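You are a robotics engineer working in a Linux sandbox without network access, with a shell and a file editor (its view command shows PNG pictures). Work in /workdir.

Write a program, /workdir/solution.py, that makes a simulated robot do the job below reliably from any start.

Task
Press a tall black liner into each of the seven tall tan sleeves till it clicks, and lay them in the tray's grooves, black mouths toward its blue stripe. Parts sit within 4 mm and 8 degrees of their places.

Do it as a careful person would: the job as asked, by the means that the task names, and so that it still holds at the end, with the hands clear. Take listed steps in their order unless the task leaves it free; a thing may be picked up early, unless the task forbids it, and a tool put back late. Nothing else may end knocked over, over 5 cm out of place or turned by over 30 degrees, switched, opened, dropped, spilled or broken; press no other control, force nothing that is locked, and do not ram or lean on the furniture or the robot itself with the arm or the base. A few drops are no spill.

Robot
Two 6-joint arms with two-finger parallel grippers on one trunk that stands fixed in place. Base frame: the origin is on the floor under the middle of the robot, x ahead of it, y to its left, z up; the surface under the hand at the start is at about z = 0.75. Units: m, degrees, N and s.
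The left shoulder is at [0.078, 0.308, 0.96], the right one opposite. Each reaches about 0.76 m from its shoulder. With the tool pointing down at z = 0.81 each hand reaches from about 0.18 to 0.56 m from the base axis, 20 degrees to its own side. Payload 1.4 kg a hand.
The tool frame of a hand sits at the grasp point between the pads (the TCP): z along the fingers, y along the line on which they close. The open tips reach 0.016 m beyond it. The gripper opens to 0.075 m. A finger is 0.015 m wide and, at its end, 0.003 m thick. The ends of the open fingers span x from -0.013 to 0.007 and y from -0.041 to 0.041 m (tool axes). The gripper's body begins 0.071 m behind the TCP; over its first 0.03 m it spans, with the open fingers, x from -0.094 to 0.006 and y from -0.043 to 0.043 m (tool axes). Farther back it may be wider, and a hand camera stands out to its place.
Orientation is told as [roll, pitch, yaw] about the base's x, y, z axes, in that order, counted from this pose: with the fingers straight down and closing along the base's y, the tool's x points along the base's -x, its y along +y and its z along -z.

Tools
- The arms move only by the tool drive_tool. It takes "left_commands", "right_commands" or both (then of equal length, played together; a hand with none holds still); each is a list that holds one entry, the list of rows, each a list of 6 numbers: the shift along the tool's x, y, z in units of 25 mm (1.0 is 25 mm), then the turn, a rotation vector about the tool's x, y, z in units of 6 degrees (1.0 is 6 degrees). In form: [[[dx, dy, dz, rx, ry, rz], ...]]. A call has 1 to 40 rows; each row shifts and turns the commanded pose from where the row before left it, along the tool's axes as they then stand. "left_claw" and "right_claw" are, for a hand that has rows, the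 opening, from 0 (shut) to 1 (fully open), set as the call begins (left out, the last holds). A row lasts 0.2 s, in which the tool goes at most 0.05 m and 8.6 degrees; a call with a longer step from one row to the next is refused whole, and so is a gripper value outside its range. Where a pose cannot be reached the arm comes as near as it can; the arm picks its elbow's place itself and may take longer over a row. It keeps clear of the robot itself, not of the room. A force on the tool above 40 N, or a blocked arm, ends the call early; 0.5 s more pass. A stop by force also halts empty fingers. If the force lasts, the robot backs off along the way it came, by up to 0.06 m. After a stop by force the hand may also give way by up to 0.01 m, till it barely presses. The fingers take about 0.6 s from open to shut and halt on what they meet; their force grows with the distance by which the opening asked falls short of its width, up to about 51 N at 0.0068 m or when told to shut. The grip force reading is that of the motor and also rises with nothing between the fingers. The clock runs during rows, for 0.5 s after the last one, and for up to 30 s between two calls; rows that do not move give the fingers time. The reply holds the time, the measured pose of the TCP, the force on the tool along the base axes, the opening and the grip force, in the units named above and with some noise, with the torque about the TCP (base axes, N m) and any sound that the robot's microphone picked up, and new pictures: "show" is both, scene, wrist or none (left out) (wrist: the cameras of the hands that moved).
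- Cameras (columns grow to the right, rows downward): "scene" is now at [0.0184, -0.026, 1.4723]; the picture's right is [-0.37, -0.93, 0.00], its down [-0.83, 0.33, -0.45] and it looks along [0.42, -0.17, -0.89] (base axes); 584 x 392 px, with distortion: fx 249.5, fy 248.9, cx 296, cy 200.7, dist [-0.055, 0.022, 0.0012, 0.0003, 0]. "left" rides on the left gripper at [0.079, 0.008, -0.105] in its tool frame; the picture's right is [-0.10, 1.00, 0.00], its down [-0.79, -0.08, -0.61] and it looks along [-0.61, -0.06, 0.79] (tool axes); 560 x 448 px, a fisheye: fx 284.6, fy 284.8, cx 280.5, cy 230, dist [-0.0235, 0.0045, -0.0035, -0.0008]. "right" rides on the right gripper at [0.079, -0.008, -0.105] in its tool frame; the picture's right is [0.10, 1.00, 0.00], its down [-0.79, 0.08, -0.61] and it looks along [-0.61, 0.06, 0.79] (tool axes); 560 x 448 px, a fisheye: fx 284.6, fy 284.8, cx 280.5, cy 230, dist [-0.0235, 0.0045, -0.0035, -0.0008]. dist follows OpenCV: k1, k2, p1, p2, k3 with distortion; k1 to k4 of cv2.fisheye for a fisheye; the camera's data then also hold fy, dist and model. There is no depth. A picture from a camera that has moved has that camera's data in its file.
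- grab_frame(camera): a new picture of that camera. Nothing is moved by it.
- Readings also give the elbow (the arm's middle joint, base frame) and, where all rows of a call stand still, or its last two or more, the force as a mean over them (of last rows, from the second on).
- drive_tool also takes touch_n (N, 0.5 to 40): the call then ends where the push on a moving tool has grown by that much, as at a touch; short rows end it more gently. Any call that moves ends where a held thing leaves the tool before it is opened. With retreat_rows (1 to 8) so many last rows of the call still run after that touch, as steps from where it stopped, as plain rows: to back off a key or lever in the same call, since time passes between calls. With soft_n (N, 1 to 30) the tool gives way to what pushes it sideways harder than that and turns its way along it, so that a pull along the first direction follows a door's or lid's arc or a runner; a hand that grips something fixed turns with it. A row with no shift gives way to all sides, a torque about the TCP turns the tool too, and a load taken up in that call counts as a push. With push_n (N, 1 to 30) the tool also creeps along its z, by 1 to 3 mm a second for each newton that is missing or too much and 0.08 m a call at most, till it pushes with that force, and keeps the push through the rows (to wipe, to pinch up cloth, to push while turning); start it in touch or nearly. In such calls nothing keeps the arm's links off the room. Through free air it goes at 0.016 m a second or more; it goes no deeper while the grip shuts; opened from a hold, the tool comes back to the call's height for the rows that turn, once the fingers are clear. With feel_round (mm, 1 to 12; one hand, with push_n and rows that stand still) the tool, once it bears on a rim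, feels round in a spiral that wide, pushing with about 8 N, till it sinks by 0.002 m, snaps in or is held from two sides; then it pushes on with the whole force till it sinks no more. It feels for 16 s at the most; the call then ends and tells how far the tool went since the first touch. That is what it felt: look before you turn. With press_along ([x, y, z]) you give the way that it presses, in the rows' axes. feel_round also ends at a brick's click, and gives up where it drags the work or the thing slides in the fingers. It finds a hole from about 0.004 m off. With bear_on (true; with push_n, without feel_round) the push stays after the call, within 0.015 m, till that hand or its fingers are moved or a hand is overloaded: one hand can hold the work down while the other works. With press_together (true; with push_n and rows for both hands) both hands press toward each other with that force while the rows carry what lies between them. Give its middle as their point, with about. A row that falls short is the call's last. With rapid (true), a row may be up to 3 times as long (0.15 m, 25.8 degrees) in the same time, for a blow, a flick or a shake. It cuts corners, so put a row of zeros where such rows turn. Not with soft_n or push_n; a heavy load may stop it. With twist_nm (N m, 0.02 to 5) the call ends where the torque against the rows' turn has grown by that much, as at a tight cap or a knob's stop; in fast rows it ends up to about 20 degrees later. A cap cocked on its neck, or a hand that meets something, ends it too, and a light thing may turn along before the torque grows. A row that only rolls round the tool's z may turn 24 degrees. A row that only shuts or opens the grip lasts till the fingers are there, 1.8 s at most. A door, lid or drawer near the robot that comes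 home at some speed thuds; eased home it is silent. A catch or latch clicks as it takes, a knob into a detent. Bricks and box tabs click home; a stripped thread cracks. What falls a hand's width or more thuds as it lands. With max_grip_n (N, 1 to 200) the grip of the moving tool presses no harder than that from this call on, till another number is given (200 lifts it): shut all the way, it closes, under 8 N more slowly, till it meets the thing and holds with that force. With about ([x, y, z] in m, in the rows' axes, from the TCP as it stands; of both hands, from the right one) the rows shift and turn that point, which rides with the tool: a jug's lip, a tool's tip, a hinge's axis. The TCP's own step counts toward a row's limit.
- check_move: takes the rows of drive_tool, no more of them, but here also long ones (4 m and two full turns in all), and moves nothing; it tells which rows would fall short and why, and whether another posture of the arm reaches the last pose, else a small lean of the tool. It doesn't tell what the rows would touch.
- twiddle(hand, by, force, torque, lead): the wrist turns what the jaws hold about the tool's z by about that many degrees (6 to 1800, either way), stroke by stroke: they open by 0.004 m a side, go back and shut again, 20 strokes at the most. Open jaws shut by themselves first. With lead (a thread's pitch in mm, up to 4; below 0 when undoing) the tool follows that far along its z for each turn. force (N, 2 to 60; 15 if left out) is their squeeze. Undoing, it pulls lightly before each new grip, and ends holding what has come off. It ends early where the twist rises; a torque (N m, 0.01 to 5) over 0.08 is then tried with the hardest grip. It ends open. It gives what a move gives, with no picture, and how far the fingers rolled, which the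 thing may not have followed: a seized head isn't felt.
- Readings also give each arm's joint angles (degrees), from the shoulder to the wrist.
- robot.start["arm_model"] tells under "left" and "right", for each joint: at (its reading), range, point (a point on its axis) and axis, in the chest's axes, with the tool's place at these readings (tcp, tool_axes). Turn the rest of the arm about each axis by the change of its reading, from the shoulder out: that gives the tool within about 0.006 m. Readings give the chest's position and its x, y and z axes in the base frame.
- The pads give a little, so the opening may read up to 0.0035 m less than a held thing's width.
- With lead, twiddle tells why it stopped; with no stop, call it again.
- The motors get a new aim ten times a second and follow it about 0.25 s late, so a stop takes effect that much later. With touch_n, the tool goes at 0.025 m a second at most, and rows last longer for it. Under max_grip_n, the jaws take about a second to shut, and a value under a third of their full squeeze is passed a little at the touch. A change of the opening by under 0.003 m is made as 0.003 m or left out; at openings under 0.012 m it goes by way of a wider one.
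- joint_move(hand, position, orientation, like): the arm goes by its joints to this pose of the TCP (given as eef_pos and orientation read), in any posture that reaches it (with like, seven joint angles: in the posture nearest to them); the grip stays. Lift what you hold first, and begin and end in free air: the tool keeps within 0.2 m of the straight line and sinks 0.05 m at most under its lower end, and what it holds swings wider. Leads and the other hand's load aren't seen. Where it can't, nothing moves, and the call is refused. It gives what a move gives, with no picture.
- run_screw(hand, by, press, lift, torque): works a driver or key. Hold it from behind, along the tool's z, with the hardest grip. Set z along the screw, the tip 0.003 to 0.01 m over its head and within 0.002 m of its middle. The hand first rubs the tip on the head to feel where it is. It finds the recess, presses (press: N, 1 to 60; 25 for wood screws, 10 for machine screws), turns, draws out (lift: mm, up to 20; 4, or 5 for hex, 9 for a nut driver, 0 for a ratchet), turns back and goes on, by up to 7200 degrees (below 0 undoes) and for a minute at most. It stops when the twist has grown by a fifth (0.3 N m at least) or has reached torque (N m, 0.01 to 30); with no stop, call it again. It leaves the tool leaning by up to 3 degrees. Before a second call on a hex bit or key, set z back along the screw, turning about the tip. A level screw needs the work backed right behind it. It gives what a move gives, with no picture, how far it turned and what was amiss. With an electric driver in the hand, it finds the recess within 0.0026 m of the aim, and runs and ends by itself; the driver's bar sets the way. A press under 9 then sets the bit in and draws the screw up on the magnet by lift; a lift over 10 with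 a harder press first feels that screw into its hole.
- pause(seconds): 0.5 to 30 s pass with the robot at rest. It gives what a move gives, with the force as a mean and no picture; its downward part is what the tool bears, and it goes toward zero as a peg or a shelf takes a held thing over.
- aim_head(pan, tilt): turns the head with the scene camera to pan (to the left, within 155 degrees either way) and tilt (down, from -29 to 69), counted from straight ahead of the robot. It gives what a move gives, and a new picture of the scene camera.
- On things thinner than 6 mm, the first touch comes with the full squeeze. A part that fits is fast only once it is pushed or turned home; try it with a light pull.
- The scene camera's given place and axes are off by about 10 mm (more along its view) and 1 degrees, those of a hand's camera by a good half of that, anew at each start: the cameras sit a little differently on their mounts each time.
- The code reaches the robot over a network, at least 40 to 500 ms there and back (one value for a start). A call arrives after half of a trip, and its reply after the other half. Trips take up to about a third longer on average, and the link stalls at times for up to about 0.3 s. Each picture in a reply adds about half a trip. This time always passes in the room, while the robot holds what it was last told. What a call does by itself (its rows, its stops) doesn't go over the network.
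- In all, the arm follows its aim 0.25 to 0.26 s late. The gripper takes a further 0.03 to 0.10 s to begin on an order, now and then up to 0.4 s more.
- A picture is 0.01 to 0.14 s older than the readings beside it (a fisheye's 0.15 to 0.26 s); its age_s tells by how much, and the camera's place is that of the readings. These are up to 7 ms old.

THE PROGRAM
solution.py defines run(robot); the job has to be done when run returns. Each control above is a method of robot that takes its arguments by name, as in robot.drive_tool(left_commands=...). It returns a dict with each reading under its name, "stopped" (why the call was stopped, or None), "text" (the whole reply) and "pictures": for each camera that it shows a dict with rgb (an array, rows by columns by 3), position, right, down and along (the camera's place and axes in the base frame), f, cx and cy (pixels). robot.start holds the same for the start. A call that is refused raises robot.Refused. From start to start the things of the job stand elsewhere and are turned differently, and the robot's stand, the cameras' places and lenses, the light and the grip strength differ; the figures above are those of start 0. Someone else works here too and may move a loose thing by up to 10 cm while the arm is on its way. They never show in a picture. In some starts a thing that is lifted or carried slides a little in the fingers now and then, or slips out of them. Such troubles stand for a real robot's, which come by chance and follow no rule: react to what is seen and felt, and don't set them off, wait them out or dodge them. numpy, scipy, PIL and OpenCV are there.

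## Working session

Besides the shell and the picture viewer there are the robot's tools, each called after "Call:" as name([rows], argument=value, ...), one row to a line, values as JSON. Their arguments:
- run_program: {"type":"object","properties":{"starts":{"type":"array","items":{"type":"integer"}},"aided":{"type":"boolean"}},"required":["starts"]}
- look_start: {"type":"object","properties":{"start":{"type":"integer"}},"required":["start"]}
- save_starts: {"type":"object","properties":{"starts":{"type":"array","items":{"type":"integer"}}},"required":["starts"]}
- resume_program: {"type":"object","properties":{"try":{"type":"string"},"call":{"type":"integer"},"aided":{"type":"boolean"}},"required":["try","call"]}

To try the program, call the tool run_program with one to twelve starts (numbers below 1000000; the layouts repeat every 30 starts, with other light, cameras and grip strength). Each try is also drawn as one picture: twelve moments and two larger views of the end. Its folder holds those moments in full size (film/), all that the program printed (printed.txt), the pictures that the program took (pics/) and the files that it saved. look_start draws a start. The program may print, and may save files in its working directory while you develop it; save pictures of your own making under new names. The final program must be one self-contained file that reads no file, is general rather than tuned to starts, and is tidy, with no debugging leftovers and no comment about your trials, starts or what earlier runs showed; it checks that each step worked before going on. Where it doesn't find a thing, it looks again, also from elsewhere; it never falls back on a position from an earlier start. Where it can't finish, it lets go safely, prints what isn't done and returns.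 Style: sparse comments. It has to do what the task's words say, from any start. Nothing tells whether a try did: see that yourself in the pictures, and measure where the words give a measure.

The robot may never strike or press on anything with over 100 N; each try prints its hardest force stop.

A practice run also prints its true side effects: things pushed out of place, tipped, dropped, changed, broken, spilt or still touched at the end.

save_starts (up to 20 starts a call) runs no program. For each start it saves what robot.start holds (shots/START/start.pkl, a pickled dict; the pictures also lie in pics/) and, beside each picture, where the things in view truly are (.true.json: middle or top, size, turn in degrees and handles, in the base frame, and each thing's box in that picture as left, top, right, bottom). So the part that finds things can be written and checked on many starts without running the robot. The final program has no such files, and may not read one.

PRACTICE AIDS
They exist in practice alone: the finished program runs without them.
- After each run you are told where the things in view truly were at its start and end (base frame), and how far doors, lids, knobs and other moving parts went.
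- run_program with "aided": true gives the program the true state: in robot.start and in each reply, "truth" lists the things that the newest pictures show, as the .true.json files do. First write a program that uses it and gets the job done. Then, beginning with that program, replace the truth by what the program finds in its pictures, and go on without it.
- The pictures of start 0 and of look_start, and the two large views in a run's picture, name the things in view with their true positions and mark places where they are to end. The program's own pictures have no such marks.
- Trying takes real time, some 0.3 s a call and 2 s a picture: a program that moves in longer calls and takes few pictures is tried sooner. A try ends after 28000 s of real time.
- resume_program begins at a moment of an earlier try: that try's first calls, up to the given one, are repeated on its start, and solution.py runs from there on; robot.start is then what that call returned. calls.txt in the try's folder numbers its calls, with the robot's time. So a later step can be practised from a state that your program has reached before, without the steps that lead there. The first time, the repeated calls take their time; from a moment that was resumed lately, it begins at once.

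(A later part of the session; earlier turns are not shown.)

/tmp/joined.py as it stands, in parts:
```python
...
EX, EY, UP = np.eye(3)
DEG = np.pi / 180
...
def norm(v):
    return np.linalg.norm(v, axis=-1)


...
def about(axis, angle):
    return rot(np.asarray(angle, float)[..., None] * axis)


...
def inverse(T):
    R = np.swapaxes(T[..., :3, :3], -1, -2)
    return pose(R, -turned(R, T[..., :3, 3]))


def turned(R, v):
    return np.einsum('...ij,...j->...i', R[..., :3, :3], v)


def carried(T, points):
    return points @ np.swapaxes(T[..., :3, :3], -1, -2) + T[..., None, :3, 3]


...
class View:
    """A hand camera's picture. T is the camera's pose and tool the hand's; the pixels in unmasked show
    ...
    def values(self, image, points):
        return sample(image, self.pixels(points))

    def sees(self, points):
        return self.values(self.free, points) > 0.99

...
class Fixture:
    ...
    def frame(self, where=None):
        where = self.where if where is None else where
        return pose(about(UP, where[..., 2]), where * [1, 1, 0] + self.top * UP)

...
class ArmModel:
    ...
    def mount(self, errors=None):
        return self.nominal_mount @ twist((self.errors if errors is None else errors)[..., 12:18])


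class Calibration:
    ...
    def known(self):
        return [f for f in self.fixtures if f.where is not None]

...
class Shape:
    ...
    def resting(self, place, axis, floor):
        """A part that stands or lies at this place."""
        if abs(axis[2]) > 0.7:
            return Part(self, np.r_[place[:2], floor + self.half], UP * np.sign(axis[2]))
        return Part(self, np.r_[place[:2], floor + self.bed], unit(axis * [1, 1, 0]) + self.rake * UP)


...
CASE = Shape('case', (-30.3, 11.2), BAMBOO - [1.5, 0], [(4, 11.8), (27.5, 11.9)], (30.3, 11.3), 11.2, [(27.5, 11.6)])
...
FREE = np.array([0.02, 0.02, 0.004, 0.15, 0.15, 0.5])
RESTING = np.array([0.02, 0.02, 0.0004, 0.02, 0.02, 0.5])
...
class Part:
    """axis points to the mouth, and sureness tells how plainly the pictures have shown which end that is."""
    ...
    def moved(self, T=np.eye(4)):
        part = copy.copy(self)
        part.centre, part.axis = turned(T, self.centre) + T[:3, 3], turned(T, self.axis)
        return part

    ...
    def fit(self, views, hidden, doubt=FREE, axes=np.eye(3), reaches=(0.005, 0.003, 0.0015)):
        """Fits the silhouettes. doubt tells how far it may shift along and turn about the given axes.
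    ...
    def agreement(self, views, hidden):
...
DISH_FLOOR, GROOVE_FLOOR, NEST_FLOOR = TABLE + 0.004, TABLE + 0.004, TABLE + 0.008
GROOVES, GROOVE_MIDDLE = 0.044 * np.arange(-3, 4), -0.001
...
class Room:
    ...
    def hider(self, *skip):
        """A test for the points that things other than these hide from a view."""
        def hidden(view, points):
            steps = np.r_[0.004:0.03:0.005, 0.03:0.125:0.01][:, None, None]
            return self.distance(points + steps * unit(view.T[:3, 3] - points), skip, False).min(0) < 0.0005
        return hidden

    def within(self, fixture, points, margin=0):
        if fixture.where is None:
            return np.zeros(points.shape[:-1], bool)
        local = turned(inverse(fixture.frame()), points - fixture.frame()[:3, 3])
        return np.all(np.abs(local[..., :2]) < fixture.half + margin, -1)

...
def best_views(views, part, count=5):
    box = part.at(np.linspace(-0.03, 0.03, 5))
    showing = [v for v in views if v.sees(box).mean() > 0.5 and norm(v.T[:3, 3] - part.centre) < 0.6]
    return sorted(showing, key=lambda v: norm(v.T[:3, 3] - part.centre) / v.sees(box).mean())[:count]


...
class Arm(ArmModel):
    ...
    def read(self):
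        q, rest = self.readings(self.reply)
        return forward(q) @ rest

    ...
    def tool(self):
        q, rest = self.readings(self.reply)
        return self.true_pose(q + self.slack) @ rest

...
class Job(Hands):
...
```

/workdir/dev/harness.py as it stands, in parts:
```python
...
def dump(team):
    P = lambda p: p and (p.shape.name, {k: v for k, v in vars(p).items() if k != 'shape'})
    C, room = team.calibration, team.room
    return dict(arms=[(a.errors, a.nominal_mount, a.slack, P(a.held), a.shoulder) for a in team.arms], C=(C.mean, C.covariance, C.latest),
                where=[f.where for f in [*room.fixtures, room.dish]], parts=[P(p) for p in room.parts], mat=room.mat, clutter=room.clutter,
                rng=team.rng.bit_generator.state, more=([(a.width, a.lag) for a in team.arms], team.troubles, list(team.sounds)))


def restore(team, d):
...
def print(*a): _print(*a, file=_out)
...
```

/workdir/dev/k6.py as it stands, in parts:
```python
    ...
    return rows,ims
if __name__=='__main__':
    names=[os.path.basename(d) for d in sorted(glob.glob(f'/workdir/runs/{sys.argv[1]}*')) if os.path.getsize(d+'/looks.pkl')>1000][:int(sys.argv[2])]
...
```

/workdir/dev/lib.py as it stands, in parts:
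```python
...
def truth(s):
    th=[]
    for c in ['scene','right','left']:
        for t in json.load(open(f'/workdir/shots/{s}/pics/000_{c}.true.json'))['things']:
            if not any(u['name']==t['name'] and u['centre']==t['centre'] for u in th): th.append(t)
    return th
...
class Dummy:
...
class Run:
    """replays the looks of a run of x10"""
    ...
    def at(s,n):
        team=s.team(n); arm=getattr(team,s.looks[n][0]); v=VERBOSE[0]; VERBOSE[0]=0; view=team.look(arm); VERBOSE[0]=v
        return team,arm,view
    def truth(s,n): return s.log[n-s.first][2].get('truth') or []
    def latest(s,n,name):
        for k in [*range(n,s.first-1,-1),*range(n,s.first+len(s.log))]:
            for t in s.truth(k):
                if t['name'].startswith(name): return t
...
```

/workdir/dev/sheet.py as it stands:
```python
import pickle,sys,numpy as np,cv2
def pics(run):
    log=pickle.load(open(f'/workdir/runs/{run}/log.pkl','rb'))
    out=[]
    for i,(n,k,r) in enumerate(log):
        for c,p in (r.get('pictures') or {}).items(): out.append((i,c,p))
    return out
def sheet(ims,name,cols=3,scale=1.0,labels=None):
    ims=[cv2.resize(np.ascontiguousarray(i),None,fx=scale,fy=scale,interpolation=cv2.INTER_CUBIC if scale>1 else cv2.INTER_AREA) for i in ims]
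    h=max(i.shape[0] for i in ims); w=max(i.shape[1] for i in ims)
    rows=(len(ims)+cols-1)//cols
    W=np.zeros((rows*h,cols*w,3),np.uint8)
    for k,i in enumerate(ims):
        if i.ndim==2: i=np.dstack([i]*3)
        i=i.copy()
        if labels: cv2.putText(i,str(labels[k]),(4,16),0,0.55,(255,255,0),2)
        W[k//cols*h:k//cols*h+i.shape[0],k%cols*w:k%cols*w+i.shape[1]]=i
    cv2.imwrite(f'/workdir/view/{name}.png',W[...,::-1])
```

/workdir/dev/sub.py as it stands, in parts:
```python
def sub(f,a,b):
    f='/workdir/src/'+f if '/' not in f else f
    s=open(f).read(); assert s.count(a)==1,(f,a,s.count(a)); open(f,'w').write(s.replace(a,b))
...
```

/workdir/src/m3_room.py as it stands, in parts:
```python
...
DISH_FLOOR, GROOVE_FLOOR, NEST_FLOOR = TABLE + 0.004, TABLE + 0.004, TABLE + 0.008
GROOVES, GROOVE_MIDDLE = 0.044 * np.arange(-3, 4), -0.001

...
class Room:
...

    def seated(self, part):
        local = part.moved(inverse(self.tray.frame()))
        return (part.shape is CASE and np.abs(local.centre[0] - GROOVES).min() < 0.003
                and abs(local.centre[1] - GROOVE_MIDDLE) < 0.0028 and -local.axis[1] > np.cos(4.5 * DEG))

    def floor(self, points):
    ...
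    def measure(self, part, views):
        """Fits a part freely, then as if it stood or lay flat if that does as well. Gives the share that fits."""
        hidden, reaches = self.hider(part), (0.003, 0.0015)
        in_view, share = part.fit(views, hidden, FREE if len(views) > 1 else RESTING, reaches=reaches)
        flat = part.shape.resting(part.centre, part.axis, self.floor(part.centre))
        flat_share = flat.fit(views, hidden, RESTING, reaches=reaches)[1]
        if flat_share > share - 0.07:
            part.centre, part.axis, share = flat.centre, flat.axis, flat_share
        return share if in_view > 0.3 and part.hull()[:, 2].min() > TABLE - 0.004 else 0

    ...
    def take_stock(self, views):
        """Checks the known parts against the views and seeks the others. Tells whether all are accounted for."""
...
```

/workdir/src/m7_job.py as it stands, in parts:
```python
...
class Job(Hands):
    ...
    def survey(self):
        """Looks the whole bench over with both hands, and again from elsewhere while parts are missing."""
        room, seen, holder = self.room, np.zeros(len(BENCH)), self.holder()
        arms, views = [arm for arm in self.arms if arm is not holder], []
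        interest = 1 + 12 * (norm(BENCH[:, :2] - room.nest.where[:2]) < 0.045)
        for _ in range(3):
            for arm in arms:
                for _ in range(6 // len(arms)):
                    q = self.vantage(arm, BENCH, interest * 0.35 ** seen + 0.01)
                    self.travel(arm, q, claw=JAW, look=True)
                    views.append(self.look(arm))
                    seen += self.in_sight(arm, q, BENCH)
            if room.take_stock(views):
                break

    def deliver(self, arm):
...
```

View /workdir/view/a.png

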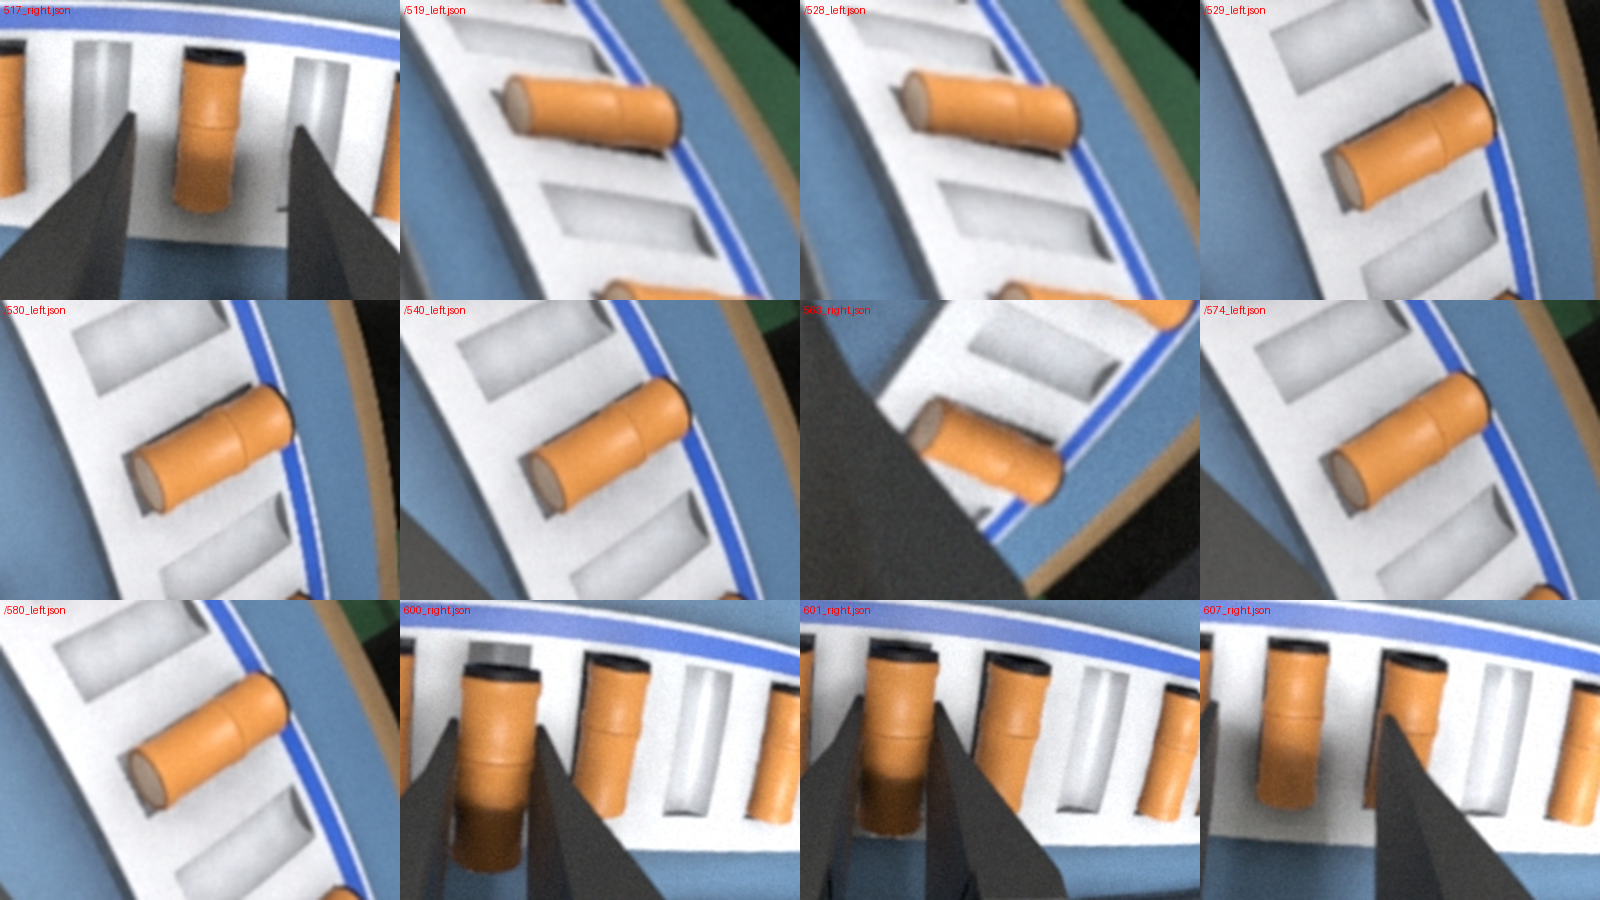

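```bash
cd /workdir && cat dev/harness.py dev/common.py dev/x10.py; cat dev/rec.py; ls runs/051*/ | head -20; ls -d runs/0[45]* | sed 's/_start.*//' | uniq -c | tr '\n' ' '
```

```text
# ---- dev only
import pickle, time, traceback, os, copy
np.set_printoptions(suppress=True, precision=2, linewidth=200)


_L = []
class Logged:
    def __init__(self, robot, first=0):
        _L[:] = [self]
        self.r, self.start, self.Refused, self.n = robot, robot.start, robot.Refused, first
        self.log = [('start', {}, self.strip(robot.start))]
        self.truth, self.looks, self.first = robot.start.get('truth'), {}, first

    def strip(self, rep):
        return dict(rep, pictures={c: {k: v for k, v in p.items() if k != 'rgb'} for c, p in (rep.get('pictures') or {}).items()})

    def __getattr__(self, name):
        def call(**k):
            self.n += 1
            rep = getattr(self.r, name)(**k)
            self.log.append((name, k, self.strip(rep)))
            if rep.get('pictures') and 'truth' in rep: self.truth = rep['truth']
            return rep
        return call

    def save(self):
        pickle.dump(self.log, open('log.pkl', 'wb')); pickle.dump(self.looks, open('looks.pkl', 'wb'))


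def dump(team):
    P = lambda p: p and (p.shape.name, {k: v for k, v in vars(p).items() if k != 'shape'})
    C, room = team.calibration, team.room
    return dict(arms=[(a.errors, a.nominal_mount, a.slack, P(a.held), a.shoulder) for a in team.arms], C=(C.mean, C.covariance, C.latest),
                where=[f.where for f in [*room.fixtures, room.dish]], parts=[P(p) for p in room.parts], mat=room.mat, clutter=room.clutter,
                rng=team.rng.bit_generator.state, more=([(a.width, a.lag) for a in team.arms], team.troubles, list(team.sounds)))


def restore(team, d):
    def P(x):
        if not x: return None
        p = Part(globals()[x[0].upper()], x[1]['centre'], x[1]['axis']); vars(p).update(x[1]); return p
    for a, (e, m, s, h, sh) in zip(team.arms, d['arms']): a.errors, a.nominal_mount, a.slack, a.held, a.shoulder = e, m, s, P(h), sh
    C, room = team.calibration, team.room
    C.mean, C.covariance, C.latest = d['C']; C.ready = True
    for f, w in zip([*room.fixtures, room.dish], d['where']): f.where = w
    room.parts, room.mat, room.clutter = [P(p) for p in d['parts']], d['mat'], d['clutter']
    team.rng.bit_generator.state = d['rng']
    if 'more' in d:
        for a, (w, l) in zip(team.arms, d['more'][0]): a.width, a.lag = w, l
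        team.sounds.extend(d['more'][2])


def checkpoint(team, L):
    pickle.dump(dump(team), open(f'state{L.n}.pkl', 'wb'))


_out = open('out.txt', 'w', buffering=1)
_print = print
def print(*a): _print(*a, file=_out)
def report_error(): _out.write(traceback.format_exc()); _print(traceback.format_exc()[-400:])
def note(*a):
    print(f'[{_L[0].n if _L else 0}]', *[np.round(x, 2).tolist() if isinstance(x, (float, np.ndarray, tuple)) else x for x in a])
def fmt(x): return np.round(x, 2)


def resumed(robot, run, call, start=0):
    L = Logged(robot, call)
    L.start = pickle.load(open(f'/workdir/shots/{start}/start.pkl', 'rb'))
    team = Job(L); restore(team, pickle.load(open(f'/workdir/runs/{run}/state{call}.pkl', 'rb')))
    for a in team.arms: a.reply = dict(robot.start, pictures={}); a.aim = a.read()
    return L, team


def choose(team, arm, part, target, grips, gap=0.012, skip2=()):
    opening = 2 * part.shape.waist + gap
    A, B = stances(part, grips), stances(target, grips)
    a, b = arm.appraise(A, opening, (part,)), arm.appraise(B, opening - 0.004, skip2 + (part,))
    total = a.min(1) + b.min(1)
    print('plan', fmt(a.min(1)), fmt(b.min(1)))
    g = np.argmin(total)
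    return grips[g], A[g, a[g].argmin()], opening, total[g]


def to_target(team, arm, target, skip=(), hover=HOVER):
    B = stances(target, grip_of(arm.held))
    b = arm.appraise(B, arm.opening() + 0.008, skip)
    print('place cost', b.min())
    assert np.isfinite(b.min())
    T = B[b.argmin()]
    team.travel(arm, arm.joints_for(shifted(T, hover * UP))[0], pace=0.7, look=True)
    return T


def tell(L, team, what, at=(0.43, -0.09), r=0.03):
    for t in L.truth:
        if norm(np.array(t['centre'][:2]) - at) < r: print('   truth', what, t['name'], t['centre'], 'tilt', t['tilt'], 'yaw', t['yaw'], t['foot_top_z'])


def overlay(view, parts, fixtures, name, centre, half=70, k=4):
    img = cv2.resize(view.rgb.clip(0, 255).astype(np.uint8), None, fx=k, fy=k, interpolation=cv2.INTER_CUBIC)
    img = (255 * (img / 255.) ** 0.75).astype(np.uint8)
    img[cv2.resize(view.unmasked, None, fx=k, fy=k) < 0.5, 2] //= 2
    def dots(p, c):
        for u in view.pixels(p): cv2.circle(img, tuple(np.round((u + 0.5) * k - 0.5).astype(int).tolist()), 2, c, -1)
    for p in parts:
        o = p.shape.outline(p.centre, p.axis, view.T[:3, 3]); dots(o[0], (0, 255, 0))
    for f in fixtures: dots(carried(f.frame(), f.points), (255, 0, 0))
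    u, v = (view.pixels(centre[None])[0] * k).astype(int)
    img = cv2.copyMakeBorder(img, *[half * k] * 4, 0)[v:v + 2 * half * k, u:u + 2 * half * k]
    cv2.imwrite(name + '.png', img[::-1, ::-1, ::-1])


def stereo(team, arm, name=None):
    a = team.look(arm); b = team.look(arm.other); a.place()
    part = arm.held.moved(a.tool)
    r = part.fit([a, b], team.room.hider(), np.array([.005, .005, .005, .1, .1, .1]), reaches=(0.004, 0.002, 0.001))
    held = part.moved(inverse(a.tool))
    print('stereo', fmt(r), 'held', held.centre * 1e3, held.axis * 100, 'was', arm.held.centre * 1e3, arm.held.axis * 100, 'tip', (part.at(-part.shape.half) - team.room.nest.frame()[:3, 3]) * 1e3)
    arm.held = held
    if name:
        for v in (a, b): overlay(v, [part], team.room.fixtures, f'{name}_{v.arm.side}', part.at(-0.02))
    return a, b


def spy(team, L):
    """prints what the truth says of each part that has moved"""
    step, look, last = team.step, team.look, []
    def report():
        new = []
        for t in L.truth or []:
            if ('tall' in t['name'] or 'tray' in t['name'] or 'rack' in t['name']):
                if not any(u['name'] == t['name'] and norm(np.subtract(u['centre'], t['centre'])) < 0.0025 for u in last):
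                    if last: print('      truth', t['name'][-6:], t['centre'], 'tilt', t['tilt'], 'yaw', t['yaw'])
                    new.append(t)
        last.extend(new)
    def spied():
        report()
        checkpoint(team, L); print(f'--- step at call {L.n} clock {team.right.reply["clock"]} cpu {time.process_time():.0f}')
        return step()
    def looked(arm):
        d = copy.deepcopy(dict(dump(team), mat=None, clutter=None))
        view = look(arm); L.looks[L.n] = arm.side, d
        return view
    team.step, team.look = spied, looked
    survey = team.survey
    def surveyed():
        survey()
        print('surveyed', team.sounds.count('snap'), [(p.shape.name[0], *np.round(p.centre[:2] * 1e3).astype(int).tolist()) for p in team.room.parts])
    team.survey = surveyed


def run(robot):
    if robot.start['clock'] > 0:
        L, team = resumed(robot, *RESUME)
    else:
        L = Logged(robot); team = Job(L)
    spy(team, L)
    try:
        team.work()
        team.wind_up()
        print('finished', team.finished(), 'calls', L.n, 'clock', team.right.reply['clock'], 'cpu', time.process_time())
    except Exception:
        report_error()
    L.save()
from t3 import *
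def load30():
    st,out=replies('005_start30'); cal=pickle.load(open('/workdir/dev/cal30.pkl','rb'))
    arms={s:ArmModel(st,s) for s in ('right','left')}; fx=fixtures()
    for s in arms: arms[s].errors=cal['errors'][s]
    for f,w in zip(fx,cal['where']): f.where=w
    views=[]
    for (c,r),sl in zip(out,cal['slack']):
        v=View(arms[c],r); v.slack=sl; v.place(); views.append(v)
    return arms,fx,views
runs/051_start9006/:
calls.txt
film
film.png
log.pkl
looks.pkl
out.txt
pics
printed.txt
solution.py
state106.pkl
state114.pkl
state126.pkl
state143.pkl
state151.pkl
state161.pkl
state171.pkl
state183.pkl
state191.pkl
state20.pkl
     12 runs/040       4 runs/041       4 runs/042       6 runs/043       8 runs/051       5 runs/052       1 runs/053       5 runs/054      12 runs/055       9 runs/056 
```

```bash
cd /workdir/dev && grep -l looks.pkl *.py | tr '\n' ' '; echo; ls -t *.py | head -12 | tr '\n' ' '; echo; f=$(ls -t $(grep -l looks.pkl *.py | grep -v harness) | head -1); echo $f; cat $f; cat base.py sub.py; sed -n 1,104p x12.py | head -60; nproc
```

```text
h3.py h4.py h5.py harness.py k1.py k3.py k5.py k6.py lib.py s1.py s2.py s3.py 
spot.py tol.py ends2.py v5.py v4.py v3.py v2.py _e.py v1.py u9.py u8.py lib.py 
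lib.py
import sys,pickle,glob,time,json
src=''.join(open(f).read() for f in sorted(glob.glob('/workdir/src/m*.py')))
open('/tmp/joined.py','w').write(src)
exec(compile(src,'/tmp/joined.py','exec'))
np.set_printoptions(suppress=True,precision=2,linewidth=200)
from sheet import sheet
def truth(s):
    th=[]
    for c in ['scene','right','left']:
        for t in json.load(open(f'/workdir/shots/{s}/pics/000_{c}.true.json'))['things']:
            if not any(u['name']==t['name'] and u['centre']==t['centre'] for u in th): th.append(t)
    return th
_h=open('/workdir/dev/harness.py').read()
exec(_h[:_h.index("_out = open")]); exec(open('/workdir/dev/common.py').read())
fmt=lambda x: np.round(x,2)
VERBOSE=[0]
def note(*a):
    if VERBOSE[0]: print(*[np.round(x, 2).tolist() if isinstance(x, (float, np.ndarray, tuple)) else x for x in a])
class Dummy:
    def __init__(s,start): s.start=start; s.Refused=RuntimeError
def load_team(state,start=0,reply=None,cls=None):
    team=(cls or Job)(Dummy(pickle.load(open(f'/workdir/shots/{start}/start.pkl','rb')))); restore(team,pickle.load(open(f'/workdir/runs/{state}','rb')))
    if reply:
        for a in team.arms: a.reply=reply
    return team
def log_of(run): return pickle.load(open(glob.glob(f'/workdir/runs/{run}*/log.pkl')[0],'rb'))
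def full_log(run):
    """the log with the pictures put back"""
    d=glob.glob(f'/workdir/runs/{run}*')[0]; log=log_of(run)
    metas=[(f,json.load(open(f))) for f in sorted(glob.glob(d+'/pics/*.json')) if 'true' not in f]
    for n,k,r in log:
        for c,p in r['pictures'].items():
            for f,m in metas:
                if f.endswith(c+'.json') and np.allclose(m['position'],p['position'],atol=1e-6) and abs(m.get('age_s',0)-p.get('age_s',0))<1e-6:
                    p['rgb']=cv2.imread(f[:-4]+'png')[...,::-1].copy()
    return log
def show(view,parts=(),fixtures=(),k=2):
    img=cv2.resize(view.rgb.clip(0,255).astype(np.uint8),None,fx=k,fy=k,interpolation=cv2.INTER_CUBIC)
    img[cv2.resize(view.free,None,fx=k,fy=k)<.5,2]//=2
    def dots(p,c):
        for u in view.pixels(p): cv2.circle(img,tuple(np.round((u+.5)*k-.5).astype(int).tolist()),max(1,k//2),c,-1)
    for p in parts:
        o=p.shape.outline(p.centre,p.axis,view.T[:3,3]); dots(o[0],(0,255,0))
    for f in fixtures:
        if f.where is not None: dots(carried(f.frame(),f.points),(255,0,0))
    return img[::-1,::-1]
def survey_of(run):
    """team, views and truth of a run of x1"""
    d=glob.glob(f'/workdir/runs/{run}')[0]; s=int(d.split('start')[-1])
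    log=full_log(run); st=sorted(glob.glob(d+'/state*.pkl'),key=lambda f:int(f.split('state')[-1][:-4]))[0]
    start=dict(log[0][2]); team=Job(Dummy(start)); restore(team,pickle.load(open(st,'rb')))
    views=[]
    for side,i,slack in pickle.load(open(d+'/views.pkl','rb')):
        arm=getattr(team,side)
        for a in team.arms: a.reply=log[i][2]
        v=View(arm,log[i][2],arm.other.pieces()); v.slack=slack; v.place(); views.append(v)
    return team,views,all_truth(log)
def all_truth(log):
    th=[]
    for n,k,r in log:
        for t in r.get('truth') or []:
            if not any(u['name']==t['name'] and norm(np.subtract(u['centre'],t['centre']))<.004 for u in th): th.append(t)
    return th
def to_true(room,th):
    """rigid motion from the program's frame to the true one"""
    a,b=[],[]
    for f,n in((room.tray,'striped'),(room.rack,'liner rack')):
        t=[t for t in th if t['name'].startswith(n)][-1]
        for s in(-1,1):
            p=f.where[:2]+s*.1*heading(f.where[2])[:2]; d=heading(t['yaw']*DEG)[:2]; d=d*np.sign(d@heading(f.where[2])[:2])
            a.append(p); b.append(np.array(t['centre'][:2])+s*.1*d)
    a,b=np.array(a),np.array(b); A,B=a-a.mean(0),b-b.mean(0)
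    R=about(UP,np.arctan2(np.sum(A[:,0]*B[:,1]-A[:,1]*B[:,0]),np.sum(A*B)))
    return pose(R,np.r_[b.mean(0)-R[:2,:2]@a.mean(0),0])
def compare(room,th,verbose=True):
    T=to_true(room,th); out=[]
    for t in th:
        if 'tall' not in t['name']: continue
        ps=[p.moved(T) for p in room.parts if (p.shape is LINER)==('liner' in t['name'])]
        p=min(ps,key=lambda p:norm(p.centre-t['centre']))
        e=(p.centre-t['centre'])*1e3
        ang=(np.degrees(np.arctan2(p.axis[1],p.axis[0]))-t['yaw']+180)%360-180 if t['tilt']>45 else 0
        out.append((t['name'][-6:],np.abs(e).max(),ang,np.degrees(np.arccos(p.axis[2]))-t['tilt']))
    return out
class Run:
    """replays the looks of a run of x10"""
    def __init__(s,name):
        s.dir=glob.glob(f'/workdir/runs/{name}')[0]; s.start=int(s.dir.split('start')[-1])
        s.log=pickle.load(open(s.dir+'/log.pkl','rb')); s.looks=pickle.load(open(s.dir+'/looks.pkl','rb'))
        s.first=int(open(s.dir+'/out.txt').read().split('[')[1].split(']')[0])-1 if s.log[0][2]['clock']>0 else 0
        s.files={}
        for f in glob.glob(s.dir+'/pics/*.json'):
            if 'true' not in f:
                m=json.load(open(f)); s.files[(f.split('_')[-1][:-5],tuple(np.round(m['position'],5)),round(m.get('age_s',0),3))]=f[:-4]+'png'
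        s.states=sorted(int(f.split('state')[-1][:-4]) for f in glob.glob(s.dir+'/state*.pkl'))
        s.begin=s.reply(0) if not s.first else pickle.load(open(f'/workdir/shots/{s.start}/start.pkl','rb'))
    def reply(s,n):
        r=dict(s.log[n-s.first][2]); r['pictures']={c:dict(p,rgb=cv2.imread(s.files[c,tuple(np.round(p['position'],5)),round(p.get('age_s',0),3)])[...,::-1].copy()) for c,p in r['pictures'].items()}
        return r
    def state(s,n):
        n=max([k for k in s.states if k<=n] or s.states[:1]); return pickle.load(open(f'{s.dir}/state{n}.pkl','rb'))
    def team(s,n):
        team=Job(Dummy(s.begin)); st=s.state(n)
        restore(team,dict(copy.deepcopy(s.looks[n][1]),mat=st['mat'],clutter=st['clutter']) if n in s.looks else st)
        for a in team.arms: a.reply=s.reply(n)
        return team
    def at(s,n):
        team=s.team(n); arm=getattr(team,s.looks[n][0]); v=VERBOSE[0]; VERBOSE[0]=0; view=team.look(arm); VERBOSE[0]=v
        return team,arm,view
    def truth(s,n): return s.log[n-s.first][2].get('truth') or []
    def latest(s,n,name):
        for k in [*range(n,s.first-1,-1),*range(n,s.first+len(s.log))]:
            for t in s.truth(k):
                if t['name'].startswith(name): return t
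    def to_true(s,room,n): return to_true(room,[s.latest(n,'striped'),s.latest(n,'liner rack')])
def crop(v,parts,hid,k=3,half=75,centre=None,fixtures=()):
    img=cv2.resize(v.rgb.clip(0,255).astype(np.uint8),None,fx=k,fy=k,interpolation=cv2.INTER_CUBIC); img=(255*(img/255.)**.8).astype(np.uint8)
    dots=[(u,(255,0,0),1) for f in fixtures for u in v.pixels(carried(f.frame(),f.points))]
    for p in parts:
        pts,seen,found,pix,_=p.marks(v,3,hid)
        dots+=[(u,(0,255,0),2) for u in v.pixels(pts[seen])]+[(u,(255,0,255),1) for u in pix[found]]
    for u,c,r in dots: cv2.circle(img,tuple(np.round((u+.5)*k-.5).astype(int).tolist()),r,c,-1)
    u,w=np.clip((v.pixels((parts[0].centre if centre is None else centre)[None])[0]*k).astype(int),0,[560*k,448*k])
    return cv2.copyMakeBorder(img,*[half*k]*4,0)[w:w+2*half*k,u:u+2*half*k][::-1,::-1]
import numpy as np, cv2, pickle, time
from scipy.spatial.transform import Rotation as Rot
R0 = np.diag([-1., 1., -1.])
def rpy2R(o): return Rot.from_euler('xyz', o, degrees=True).as_matrix() @ R0
def R2rpy(R): return Rot.from_matrix(R @ R0).as_euler('xyz', degrees=True)
def rotv(v): return Rot.from_rotvec(v).as_matrix()
def logR(R): return Rot.from_matrix(R).as_rotvec()
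class Log:
    def __init__(s, robot):
        s.r = robot; s.log = [('start', {}, robot.start)]
    def __call__(s, name, **k):
        try:
            rep = getattr(s.r, name)(**k)
        except s.r.Refused as e:
            print('refused', name, e); return None
        s.log.append((name, k, rep)); return rep
    def save(s, n='log.pkl'): pickle.dump(s.log, open(n, 'wb'))
def sub(f,a,b):
    f='/workdir/src/'+f if '/' not in f else f
    s=open(f).read(); assert s.count(a)==1,(f,a,s.count(a)); open(f,'w').write(s.replace(a,b))
def cut(f,a,b,new):
    f='/workdir/src/'+f if '/' not in f else f
    s=open(f).read(); i=s.index(a); j=s.index(b,i) if b else len(s); open(f,'w').write(s[:i]+new+s[j:])


def spy(team, L):
    """prints what the truth says of each part that has moved"""
    step, look, last = team.step, team.look, []
    def report():
        new = []
        for t in L.truth or []:
            if ('tall' in t['name'] or 'tray' in t['name'] or 'rack' in t['name']):
                if not any(u['name'] == t['name'] and norm(np.subtract(u['centre'], t['centre'])) < 0.0025 for u in last):
                    if last: print('      truth', t['name'][-6:], t['centre'], 'tilt', t['tilt'], 'yaw', t['yaw'])
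                    new.append(t)
        last.extend(new)
    def spied():
        report()
        checkpoint(team, L); print(f'--- step at call {L.n} clock {team.right.reply["clock"]} cpu {time.process_time():.0f}')
        return step()
    def looked(arm):
        d = copy.deepcopy(dict(dump(team), mat=None, clutter=None))
        view = look(arm); L.looks[L.n] = arm.side, d
        return view
    team.step, team.look = spied, looked
    survey = team.survey
    def surveyed():
        survey()
        print('surveyed', team.sounds.count('snap'), [(p.shape.name[0], *np.round(p.centre[:2] * 1e3).astype(int).tolist()) for p in team.room.parts])
    team.survey = surveyed


def run(robot):
    if robot.start['clock'] > 0:
        L, team = resumed(robot, *RESUME)
    else:
        L = Logged(robot); team = Job(L)
    spy(team, L); inject(team, L, robot)
    try:
        team.work()
        team.wind_up()
        print('finished', team.finished(), 'calls', L.n, 'clock', team.right.reply['clock'], 'cpu', time.process_time())
    except Exception:
        report_error()
    L.save()


def inject(team, L, robot):
    """faults for practice: drops, and wrong beliefs in place of slides and of things that were moved"""
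    rng = np.random.default_rng(int(abs(robot.start['right_eef_pos'][0] * 1e4 + robot.start['left_eef_pos'][1] * 1e7)))
    room, choose, hover, step = team.room, team.choose, team.hover, team.step
    drive = L.drive_tool
    def dropping(**k):
        for arm in team.arms:
            rows = k.get(arm.side + '_commands', [[]])[0]
            if arm.held and len(rows) > 9 and arm.tool()[2, 3] > TABLE + 0.04 and rng.random() < DROPS:
                n = rng.integers(1, len(rows) - 3)
                r = drive(**{arm.side + '_commands': [rows[:n]]})
                print(f'[{L.n}] INJECT drop {arm.held.shape.name} at', r[arm.side + '_eef_pos'])
                drive(**{arm.side + '_commands': [rows[n:]], arm.side + '_claw': min(1, (arm.width + 0.012) / JAW)})
                return drive(**{**k, arm.side + '_commands': [rest_rows(2)], arm.side + '_claw': 0})
        return drive(**k)
    L.drive_tool = dropping
2
```

```bash
cd /workdir/dev && cat > w1.py <<'E'
from lib import *
import os
rows=[]
for d in sorted(glob.glob('/workdir/runs/0[345]*')):
    if not os.path.exists(d+'/log.pkl') or int(d.split('/')[-1][:3])<33: continue
    log=pickle.load(open(d+'/log.pkl','rb')); tray=None; seen={}
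    for n,(name,k,r) in enumerate(log):
        th=r.get('truth') or []
        if not r['pictures'] : continue
        tr=[t for t in th if t['name'].startswith('striped')]
        if not tr: continue
        tray=tr[0]; yaw=tray['yaw']*DEG
        for t in th:
            if 'tall tan' in t['name']:
                loc=about(UP,-yaw)@(np.array(t['centre'])-tray['centre'])
                g=int(round(loc[0]/0.044))
                if abs(g)<=3 and abs(loc[1])<0.008 and abs(loc[0]-0.044*g)<0.004 and t['centre'][2]<0.7715 and min(r['left_opening'],r['right_opening'])>0.03:
                    if g not in seen or abs(seen[g]-t['centre'][2])>0.001:
                        seen[g]=t['centre'][2]; rows.append((d[-14:],n,g,loc[1]*1e3,t['centre'][2],t['tilt']))
v=np.array([r[3] for r in rows]); z=np.array([r[4] for r in rows])
print(len(rows),'v mean',v.mean(),'sd',v.std(),'range',v.min(),v.max()); print(np.histogram(v,np.arange(-3,4.1,0.5)))
print([r for r in rows if r[4]>0.7668])
print(tray)
E
OMP_NUM_THREADS=1 python w1.py
```

```text
375 v mean 0.47326997757618 sd 1.0399396773301284 range -2.000000000000031 4.422683375144256
(array([ 0,  1,  1, 16, 47, 64, 74, 63, 51, 27, 17,  8,  5,  0]), array([-3. , -2.5, -2. , -1.5, -1. , -0.5,  0. ,  0.5,  1. ,  1.5,  2. ,  2.5,  3. ,  3.5,  4. ]))
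[('/033_start3002', 485, 2, np.float64(-1.3832026637794506), 0.769, 83), ('/033_start3002', 692, -2, np.float64(-1.6053814304957899), 0.769, 83), ('/033_start3011', 583, 3, np.float64(0.26448981275920797), 0.769, 83), ('/033_start3018', 103, -3, np.float64(0.39022057036536933), 0.769, 83), ('/039_start4027', 102, 1, np.float64(-1.270197159856079), 0.769, 82), ('/039_start4027', 414, -3, np.float64(-0.03772378359198683), 0.769, 83), ('/039_start5012', 484, 0, np.float64(-1.0833504408394048), 0.769, 83), ('/042_start6013', 162, 2, np.float64(-0.07298322876278625), 0.769, 83), ('/052_start8077', 259, 0, np.float64(-0.992546151641323), 0.769, 83), ('/052_start9115', 137, 3, np.float64(-0.6958254357477598), 0.769, 83), ('/054_start9008', 385, -1, np.float64(-0.9907278300419127), 0.769, 83), ('/054_start9021', 912, 1, np.float64(-1.2518165836920132), 0.769, 83), ('/054_start9026', 797, -1, np.float64(-0.9999999999999913), 0.769, 83)]
{'name': 'striped grooved tray', 'centre': [0.313, -0.137, 0.756], 'size': [0.33, 0.1, 0.012], 'yaw': -90.0, 'tilt': 0, 'foot_top_z': [0.75, 0.762]}
```

```bash
cd /workdir/dev && cat > w2.py <<'E'
from lib import *
import os,re
ev=[('033_start3002',485,2),('033_start3002',692,-2),('033_start3011',583,3),('033_start3018',103,-3),('039_start4027',102,1),('039_start4027',414,-3),('039_start5012',484,0),('042_start6013',162,2),('052_start8077',259,0),('052_start9115',137,3),('054_start9008',385,-1),('054_start9021',912,1),('054_start9026',797,-1)]
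for run,n0,g in ev:
    log=pickle.load(open(f'/workdir/runs/{run}/log.pkl','rb')); hist=[]; tray=None
    for n,(name,k,r) in enumerate(log):
        th=r.get('truth') or []
        tr=[t for t in th if t['name'].startswith('striped')]
        if tr: tray=tr[0]
        if not tray or n<n0: continue
        for t in th:
            if 'tall tan' in t['name']:
                loc=about(UP,-tray['yaw']*DEG)@(np.array(t['centre'])-tray['centre'])
                if abs(loc[1])<0.008 and abs(loc[0]-0.044*g)<0.004 and t['centre'][2]<0.7715:
                    if not hist or hist[-1][1]!=t['centre'][2]: hist.append([n,t['centre'][2],t['tilt'],n])
                    hist[-1][3]=n
    out=open(f'/workdir/runs/{run}/out.txt').read().split('\n')
    i=next(i for i,l in enumerate(out) if l.startswith('--- step at call') and int(l.split()[4])>=n0)
    msgs=[l[:70] for l in out[max(0,i-8):i] if 'looking again' in l]
    print(run,g,hist,'of',len(log),msgs)
E
OMP_NUM_THREADS=1 python w2.py
```

```text
033_start3002 2 [[485, 0.769, 83, 714], [715, 0.766, 90, 743]] of 744 []
033_start3002 -2 [[692, 0.769, 83, 723], [730, 0.768, 89, 730], [731, 0.766, 90, 743]] of 744 []
033_start3011 3 [[583, 0.769, 83, 681], [682, 0.766, 90, 694]] of 695 []
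033_start3018 -3 [[103, 0.769, 83, 717], [718, 0.766, 90, 730]] of 731 []
039_start4027 1 [[102, 0.769, 82, 494], [495, 0.766, 90, 775]] of 776 []
039_start4027 -3 [[414, 0.769, 83, 671], [678, 0.766, 90, 775]] of 776 []
039_start5012 0 [[484, 0.769, 83, 709], [710, 0.766, 90, 721]] of 722 []
042_start6013 2 [[162, 0.769, 83, 570], [576, 0.768, 88, 576], [577, 0.766, 90, 650]] of 651 []
052_start8077 0 [[259, 0.769, 83, 365], [366, 0.766, 90, 884]] of 885 []
052_start9115 3 [[137, 0.769, 83, 243], [244, 0.77, 83, 244], [269, 0.771, 89, 269], [270, 0.766, 90, 831]] of 832 []
054_start9008 -1 [[385, 0.769, 83, 514], [515, 0.77, 83, 515], [589, 0.768, 89, 589], [590, 0.766, 90, 740]] of 741 []
054_start9021 1 [[912, 0.769, 83, 927], [933, 0.77, 89, 933], [934, 0.766, 90, 945]] of 946 []
054_start9026 -1 [[797, 0.769, 83, 840], [841, 0.766, 90, 852]] of 853 []
```

```bash
cd /workdir/dev && cat > w3.py <<'E'
from lib import *
R=Run('043_start*' if False else sorted(glob.glob('/workdir/runs/043_*'))[0].split('/')[-1])
res=[]
for name in [d.split('/')[-1] for d in sorted(glob.glob('/workdir/runs/043_*'))]:
    R=Run(name)
    for n in sorted(R.looks)[:70]:
        team=R.team(n); arm=getattr(team,R.looks[n][0]); tray=team.room.tray
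        if not arm.held or arm.held.shape is not CASE: continue
        eye=carried(inverse(tray.frame()),carried(arm.tool(),arm.mount()[None,:3,3]))[0]
        if abs(eye[0])>0.15 or abs(eye[1])>0.1: continue
        team,arm,v=R.at(n); tray=team.room.tray
        for g in GROOVES:
            ys=np.arange(-0.04,0.0401,0.0002)
            P=carried(tray.frame(),np.array([[g+dx,y,0] for y in ys for dx in (-0.006,0,0.006)])).reshape(len(ys),3,3)
            if abs(g-eye[0])>0.1 or any(norm(p.centre-P[200,1])<0.06 for p in team.room.parts): continue
            prof=v.values(v.red,P).mean(1); ok=v.sees(P).all(1); d=np.gradient(prof)
            out=[]
            for lo,hi,s in((-0.036,-0.029,-1),(0.029,0.036,1)):
                m=(ys>lo)&(ys<hi)
                out.append((ys[m][np.argmax(s*d[m])]*1e3,np.max(s*d[m])) if ok[m].all() else (np.nan,0))
            res.append((eye[1],*out[0],*out[1]))
res=np.array(res); print(len(res))
for c,nm in((1,'stripe end'),(3,'far end')):
    m=res[:,c+1]>3; print(nm,m.sum(),np.percentile(res[m,c],[10,50,90]))
E
OMP_NUM_THREADS=1 python w3.py; cat ../start0/pics/000_scene.json | cut -c1-300; ls ../start0/pics
```

```text
101
stripe end 36 [-33.6 -33.2 -33. ]
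far end 50 [33.18 33.2  33.4 ]
{"position": [0.0184, -0.026, 1.4723], "right": [-0.374, -0.9274, 0.0], "down": [-0.8292, 0.3344, -0.448], "along": [0.4154, -0.1675, -0.8941], "f": 249.5, "cx": 296.0, "cy": 200.7, "fy": 248.9, "dist": [-0.055, 0.022, 0.0012, 0.0003, 0], "model": "radial", "age_s": 0.019}
000_left.json
000_left.png
000_right.json
000_right.png
000_scene.json
000_scene.png
```

```bash
cd /workdir/dev && cat > w4.py <<'E'
# caches the survey views that show cases in the tray
from lib import *
import os
def surveys(R):
    ns=sorted(R.looks); groups=[]
    for n in ns:
        side=R.looks[n][0]; k=R.log[n-R.first][1]; 
        full=any(R.log[m-R.first][1].get(side+'_claw')==1.0 for m in (n,n-1))
        if full and R.log[n-R.first][2][side+'_eef_pos'][2]>0.845:
            if groups and groups[-1][-1]==prev: groups[-1].append(n)
            else: groups.append([n])
        prev=n
    return [g[:6] for g in groups if len(g)>=6]
if __name__=='__main__':
    out=[]
    for d in sys.argv[2:]:
        R=Run(d.split('/')[-1])
        for g in surveys(R):
            try: built=[R.at(n) for n in g]
            except Exception as e: print(d,g,repr(e)[:80]); continue
            team=built[-1][0]; views=[b[2] for b in built]; room=team.room
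            tr=R.latest(g[-1],'striped'); th=[t for n in g for t in R.truth(n) if 'tall tan' in t['name']]
            for part in room.parts:
                if part.shape is CASE and room.within(room.tray,part.centre):
                    loc=part.moved(inverse(room.tray.frame())); k=round(loc.centre[0]/0.044)
                    yaw=room.tray.where[2]; ty=tr['yaw']*DEG; ty+=np.pi*(np.cos(ty-yaw)<0)
                    ts=[t for t in th if norm((about(UP,-ty)@(np.array(t['centre'])-tr['centre']))[:2]-[0.044*k,0])<0.006]
                    if ts: out.append((R.dir.split('/')[-1],g,room.parts.index(part),ts[-1]['tilt']))
            for v in views: v.arm=v.loads=v.in_the_way=v.marks=v.finger_marks=v.changed=None
            keep=[{k:(x.astype(np.float16) if isinstance(x,np.ndarray) and x.ndim==2 and x.shape[0]>100 else x) for k,x in vars(v).items() if k not in('rgb','lit')} for v in views]
            if any(o[0]==R.dir.split('/')[-1] and o[1]==g for o in out):
                pickle.dump((dump(team),R.start,keep),open(f'/tmp/sv/{R.dir.split("/")[-1]}_{g[0]}.pkl','wb'))
    pickle.dump(out,open(f'/tmp/sv/index{sys.argv[1]}.idx','wb')); print(len(out),sum(o[3]<87 for o in out))
E
mkdir -p /tmp/sv; df -h /tmp | tail -1; export OMP_NUM_THREADS=1
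(python w4.py a ../runs/033_* ../runs/039_* ../runs/042_* > /tmp/a.txt 2>&1 &  python w4.py b ../runs/043_* ../runs/051_* ../runs/052_* ../runs/054_* > /tmp/b.txt 2>&1; wait); tail -n 5 /tmp/a.txt /tmp/b.txt; du -sh /tmp/sv
```

```text
/dev/vda        252G   26G   56G  32% /
==> /tmp/a.txt <==
220 7

==> /tmp/b.txt <==
343 6
3.0G	/tmp/sv
```

```bash
cd /workdir/dev && cat > w5.py <<'E'
from lib import *
def cached(run,n):
    d,start,keep=pickle.load(open(f'/tmp/sv/{run}_{n}.pkl','rb'))
    team=Job(Dummy(pickle.load(open('/workdir/shots/0/start.pkl','rb')))); restore(team,d); views=[]
    for k in keep:
        v=View.__new__(View); vars(v).update({a:(x.astype(np.float32) if isinstance(x,np.ndarray) and x.dtype==np.float16 else x) for a,x in k.items()}); views.append(v)
    return team,views
if __name__=='__main__':
    idx=pickle.load(open(f'/tmp/sv/index{sys.argv[1]}.idx','rb')); last=None; out=[]
    for run,g,i,tilt in idx:
        if last!=(run,g[0]): team,views=cached(run,g[0]); last=run,g[0]
        room=team.room; known=room.parts[i]; chosen=best_views(views,known); hid=room.hider(known)
        if not chosen: out.append((run,g[0],i,tilt,0,0,0,0,0,0,0,0,0)); continue
        res=(0.003,0.0015); inv0=known.agreement(chosen,hid)[0]
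        p=known.moved(); inv,share=p.fit(chosen,hid,FREE if len(chosen)>1 else RESTING,reaches=res)
        flat=CASE.resting(p.centre,p.axis,GROOVE_FLOOR); fs=flat.fit(chosen,hid,RESTING,reaches=res)[1]
        # held to the groove, free to rise at one end
        T=room.tray.frame(); loc=known.moved(inverse(T)); x=GROOVES[np.argmin(np.abs(GROOVES-loc.centre[0]))]
        sh=[]
        for rise in (0,0.125):
            q=Part(CASE,[x,loc.centre[1]-0.002*(rise>0),GROOVE_FLOOR+CASE.bed-room.tray.top+0.028*rise],[0,-1,rise]).moved(T)
            sh.append(q.fit(chosen,hid,np.array([0.0004,0.002,0.0004,0.01,0.01,0.01]),T[:3,:3],res)[1])
        out.append((run,g[0],i,tilt,len(chosen),inv0,np.degrees(np.arcsin(p.axis[2])),(p.centre[2]-flat.centre[2])*1e3,share,fs,*sh,np.degrees(np.arcsin(q.axis[2]))))
    pickle.dump(out,open(f'/tmp/sv/res{sys.argv[1]}.idx','wb'))
E
export OMP_NUM_THREADS=1; (python w5.py a & sleep 2; python w5.py b; wait); cat > w6.py <<'E'
import pickle,numpy as np
np.set_printoptions(suppress=True,precision=2,linewidth=200)
o=sum((pickle.load(open(f'/tmp/sv/res{k}.idx','rb')) for k in 'ab'),[]); a=np.array([r[3:] for r in o],float)
print('truth n inview tilt dz share flat | groove-flat groove-propped')
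for r,x in zip(o,a):
    if x[0]<87: print(r[:3],x)
f=a[a[:,0]>=87]; print('flat:',len(f),'views',np.bincount(f[:,1].astype(int)),'inview<0.5',(f[:,2]<0.5).sum())
g=f[f[:,2]>0.5]
for nm,v in(('tilt',g[:,3]),('dz',g[:,4]),('share-flat',g[:,5]-g[:,6]),('prop-flat',g[:,8]-g[:,7])): print(nm,np.percentile(v,[0,1,5,50,95,99,100]))
E
python w6.py
```

```text
truth n inview tilt dz share flat | groove-flat groove-propped
('033_start3002', 695, 4) [83.    2.    0.88  5.47  3.87  1.    0.57  0.45  0.95  6.89]
('033_start3002', 695, 6) [83.    3.    0.88  6.12  3.53  0.98  0.76  0.73  0.98  7.02]
('033_start3011', 662, 5) [83.    4.    1.    5.94  4.37  0.99  0.73  0.68  0.98  6.72]
('033_start3018', 697, 0) [83.    4.    0.82  6.5   3.51  0.97  0.59  0.57  0.96  7.09]
('039_start4027', 659, 3) [83.    4.    0.76  7.07  4.27  0.85  0.61  0.58  0.84  6.94]
('039_start5012', 690, 4) [83.    4.    1.    6.05  4.26  0.99  0.86  0.67  0.97  6.82]
('042_start6013', 547, 1) [83.    4.    1.    5.38  4.19  0.98  0.78  0.78  0.99  6.99]
('052_start8077', 329, 9) [83.    4.    0.88  6.36  4.14  0.81  0.64  0.44  0.82  7.13]
('052_start9115', 202, 10) [83.    3.    1.    4.96  2.07  1.    0.96  0.94  1.    6.84]
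('052_start9115', 231, 9) [83.    4.    1.    5.32  3.34  0.98  0.78  0.75  0.97  6.74]
('054_start9008', 500, 6) [83.    4.    0.88  5.93  3.77  0.99  0.69  0.63  0.97  6.93]
('054_start9021', 914, 6) [83.    5.    1.    5.34  3.    0.96  0.86  0.83  0.96  6.67]
('054_start9026', 799, 6) [83.    3.    0.97  5.07  2.99  0.99  0.86  0.85  0.98  6.84]
flat: 550 views [  0   3  36 167 207 137] inview<0.5 0
tilt [-5.5  -2.95 -1.65 -0.41  0.81  1.55  3.21]
dz [-3.74 -1.39 -0.24  0.44  1.04  1.64  2.49]
share-flat [-0.08 -0.03 -0.02  0.    0.04  0.06  0.09]
prop-flat [-0.42 -0.29 -0.26 -0.15 -0.05 -0.    0.02]
```

```bash
cd /workdir && cp -r src src_v7 && cd dev && cat > _e.py <<'E'
from sub import *
sub('m3_room.py','0.044 * np.arange(-3, 4), -0.001','0.044 * np.arange(-3, 4), -0.0005')
sub('m3_room.py','''    def seated(self, part):
        local = part.moved(inverse(self.tray.frame()))
        return (part.shape is CASE and np.abs(local.centre[0] - GROOVES).min() < 0.003
                and abs(local.centre[1] - GROOVE_MIDDLE) < 0.0028 and -local.axis[1] > np.cos(4.5 * DEG))
''','''    def propped(self, part):
        """Whether a part rides up on a groove's end at the stripe."""
        _, y, z = turned(inverse(self.tray.frame()), part.axis)
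        return self.within(self.tray, part.centre) and -y * z > np.sin(3 * DEG)

    def seated(self, part):
        local = part.moved(inverse(self.tray.frame()))
        return (part.shape is CASE and np.abs(local.centre[0] - GROOVES).min() < 0.003 and not self.propped(part)
                and -0.0038 < local.centre[1] < 0.0019 and -local.axis[1] > np.cos(4.5 * DEG))
''')
sub('m3_room.py','if flat_share > share - 0.07:','if flat_share > share - 0.07 and not self.propped(part):')
sub('m7_job.py','''        """Looks the whole bench over with both hands, and again from elsewhere while parts are missing."""''',
'''        """Looks the whole bench over with both hands, and again from elsewhere while parts are missing or
        too few pictures show how those in the tray lie."""''')
sub('m7_job.py','''            if room.take_stock(views):
                break
''','''            if room.take_stock(views) and all(len(best_views(views, p)) > 2 for p in room.parts if room.seated(p)):
                break
''')
E
python _e.py && cat > w7.py <<'E'
from w5 import *
idx=sum((pickle.load(open(f'/tmp/sv/index{k}.idx','rb')) for k in sys.argv[1]),[]); last=None; n=[0,0,0,0]
for run,g,i,tilt in idx:
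    if last!=(run,g[0]): team,views=cached(run,g[0]); last=run,g[0]
    room=team.room; p=room.parts[i]; ch=best_views(views,p); s=room.measure(p,ch); ok=room.seated(p) and s>=0.65
    n[2*(tilt<87)+int(ok)]+=1
    if ok==(tilt<87): print(run,g[0],i,tilt,len(ch),round(s,2),fmt(p.moved(inverse(room.tray.frame())).centre*1e3),fmt(p.axis[2]/DEG))
print('flat rejected, flat accepted, propped rejected, propped accepted',n)
E
export OMP_NUM_THREADS=1; (python w7.py a & sleep 2; python w7.py b; wait)
cd ..; awk 'NR>1{d=$2-p; if(d>14) printf "%s@%s(%d) ", $1,$2,d} {p=$2}' runs/056_start12043/calls.txt | cut -c1-900; grep -v 'drive_tool$' runs/056_start12043/calls.txt | head
```

```text
042_start3013 525 2 90 5 0.92 [-131.75   -1.51    3.75] 3.13
042_start3013 525 5 90 3 0.9 [ 0.89 -1.26  3.92] 3.21
flat rejected, flat accepted, propped rejected, propped accepted [2, 211, 7, 0]
flat rejected, flat accepted, propped rejected, propped accepted [0, 337, 6, 0]
```

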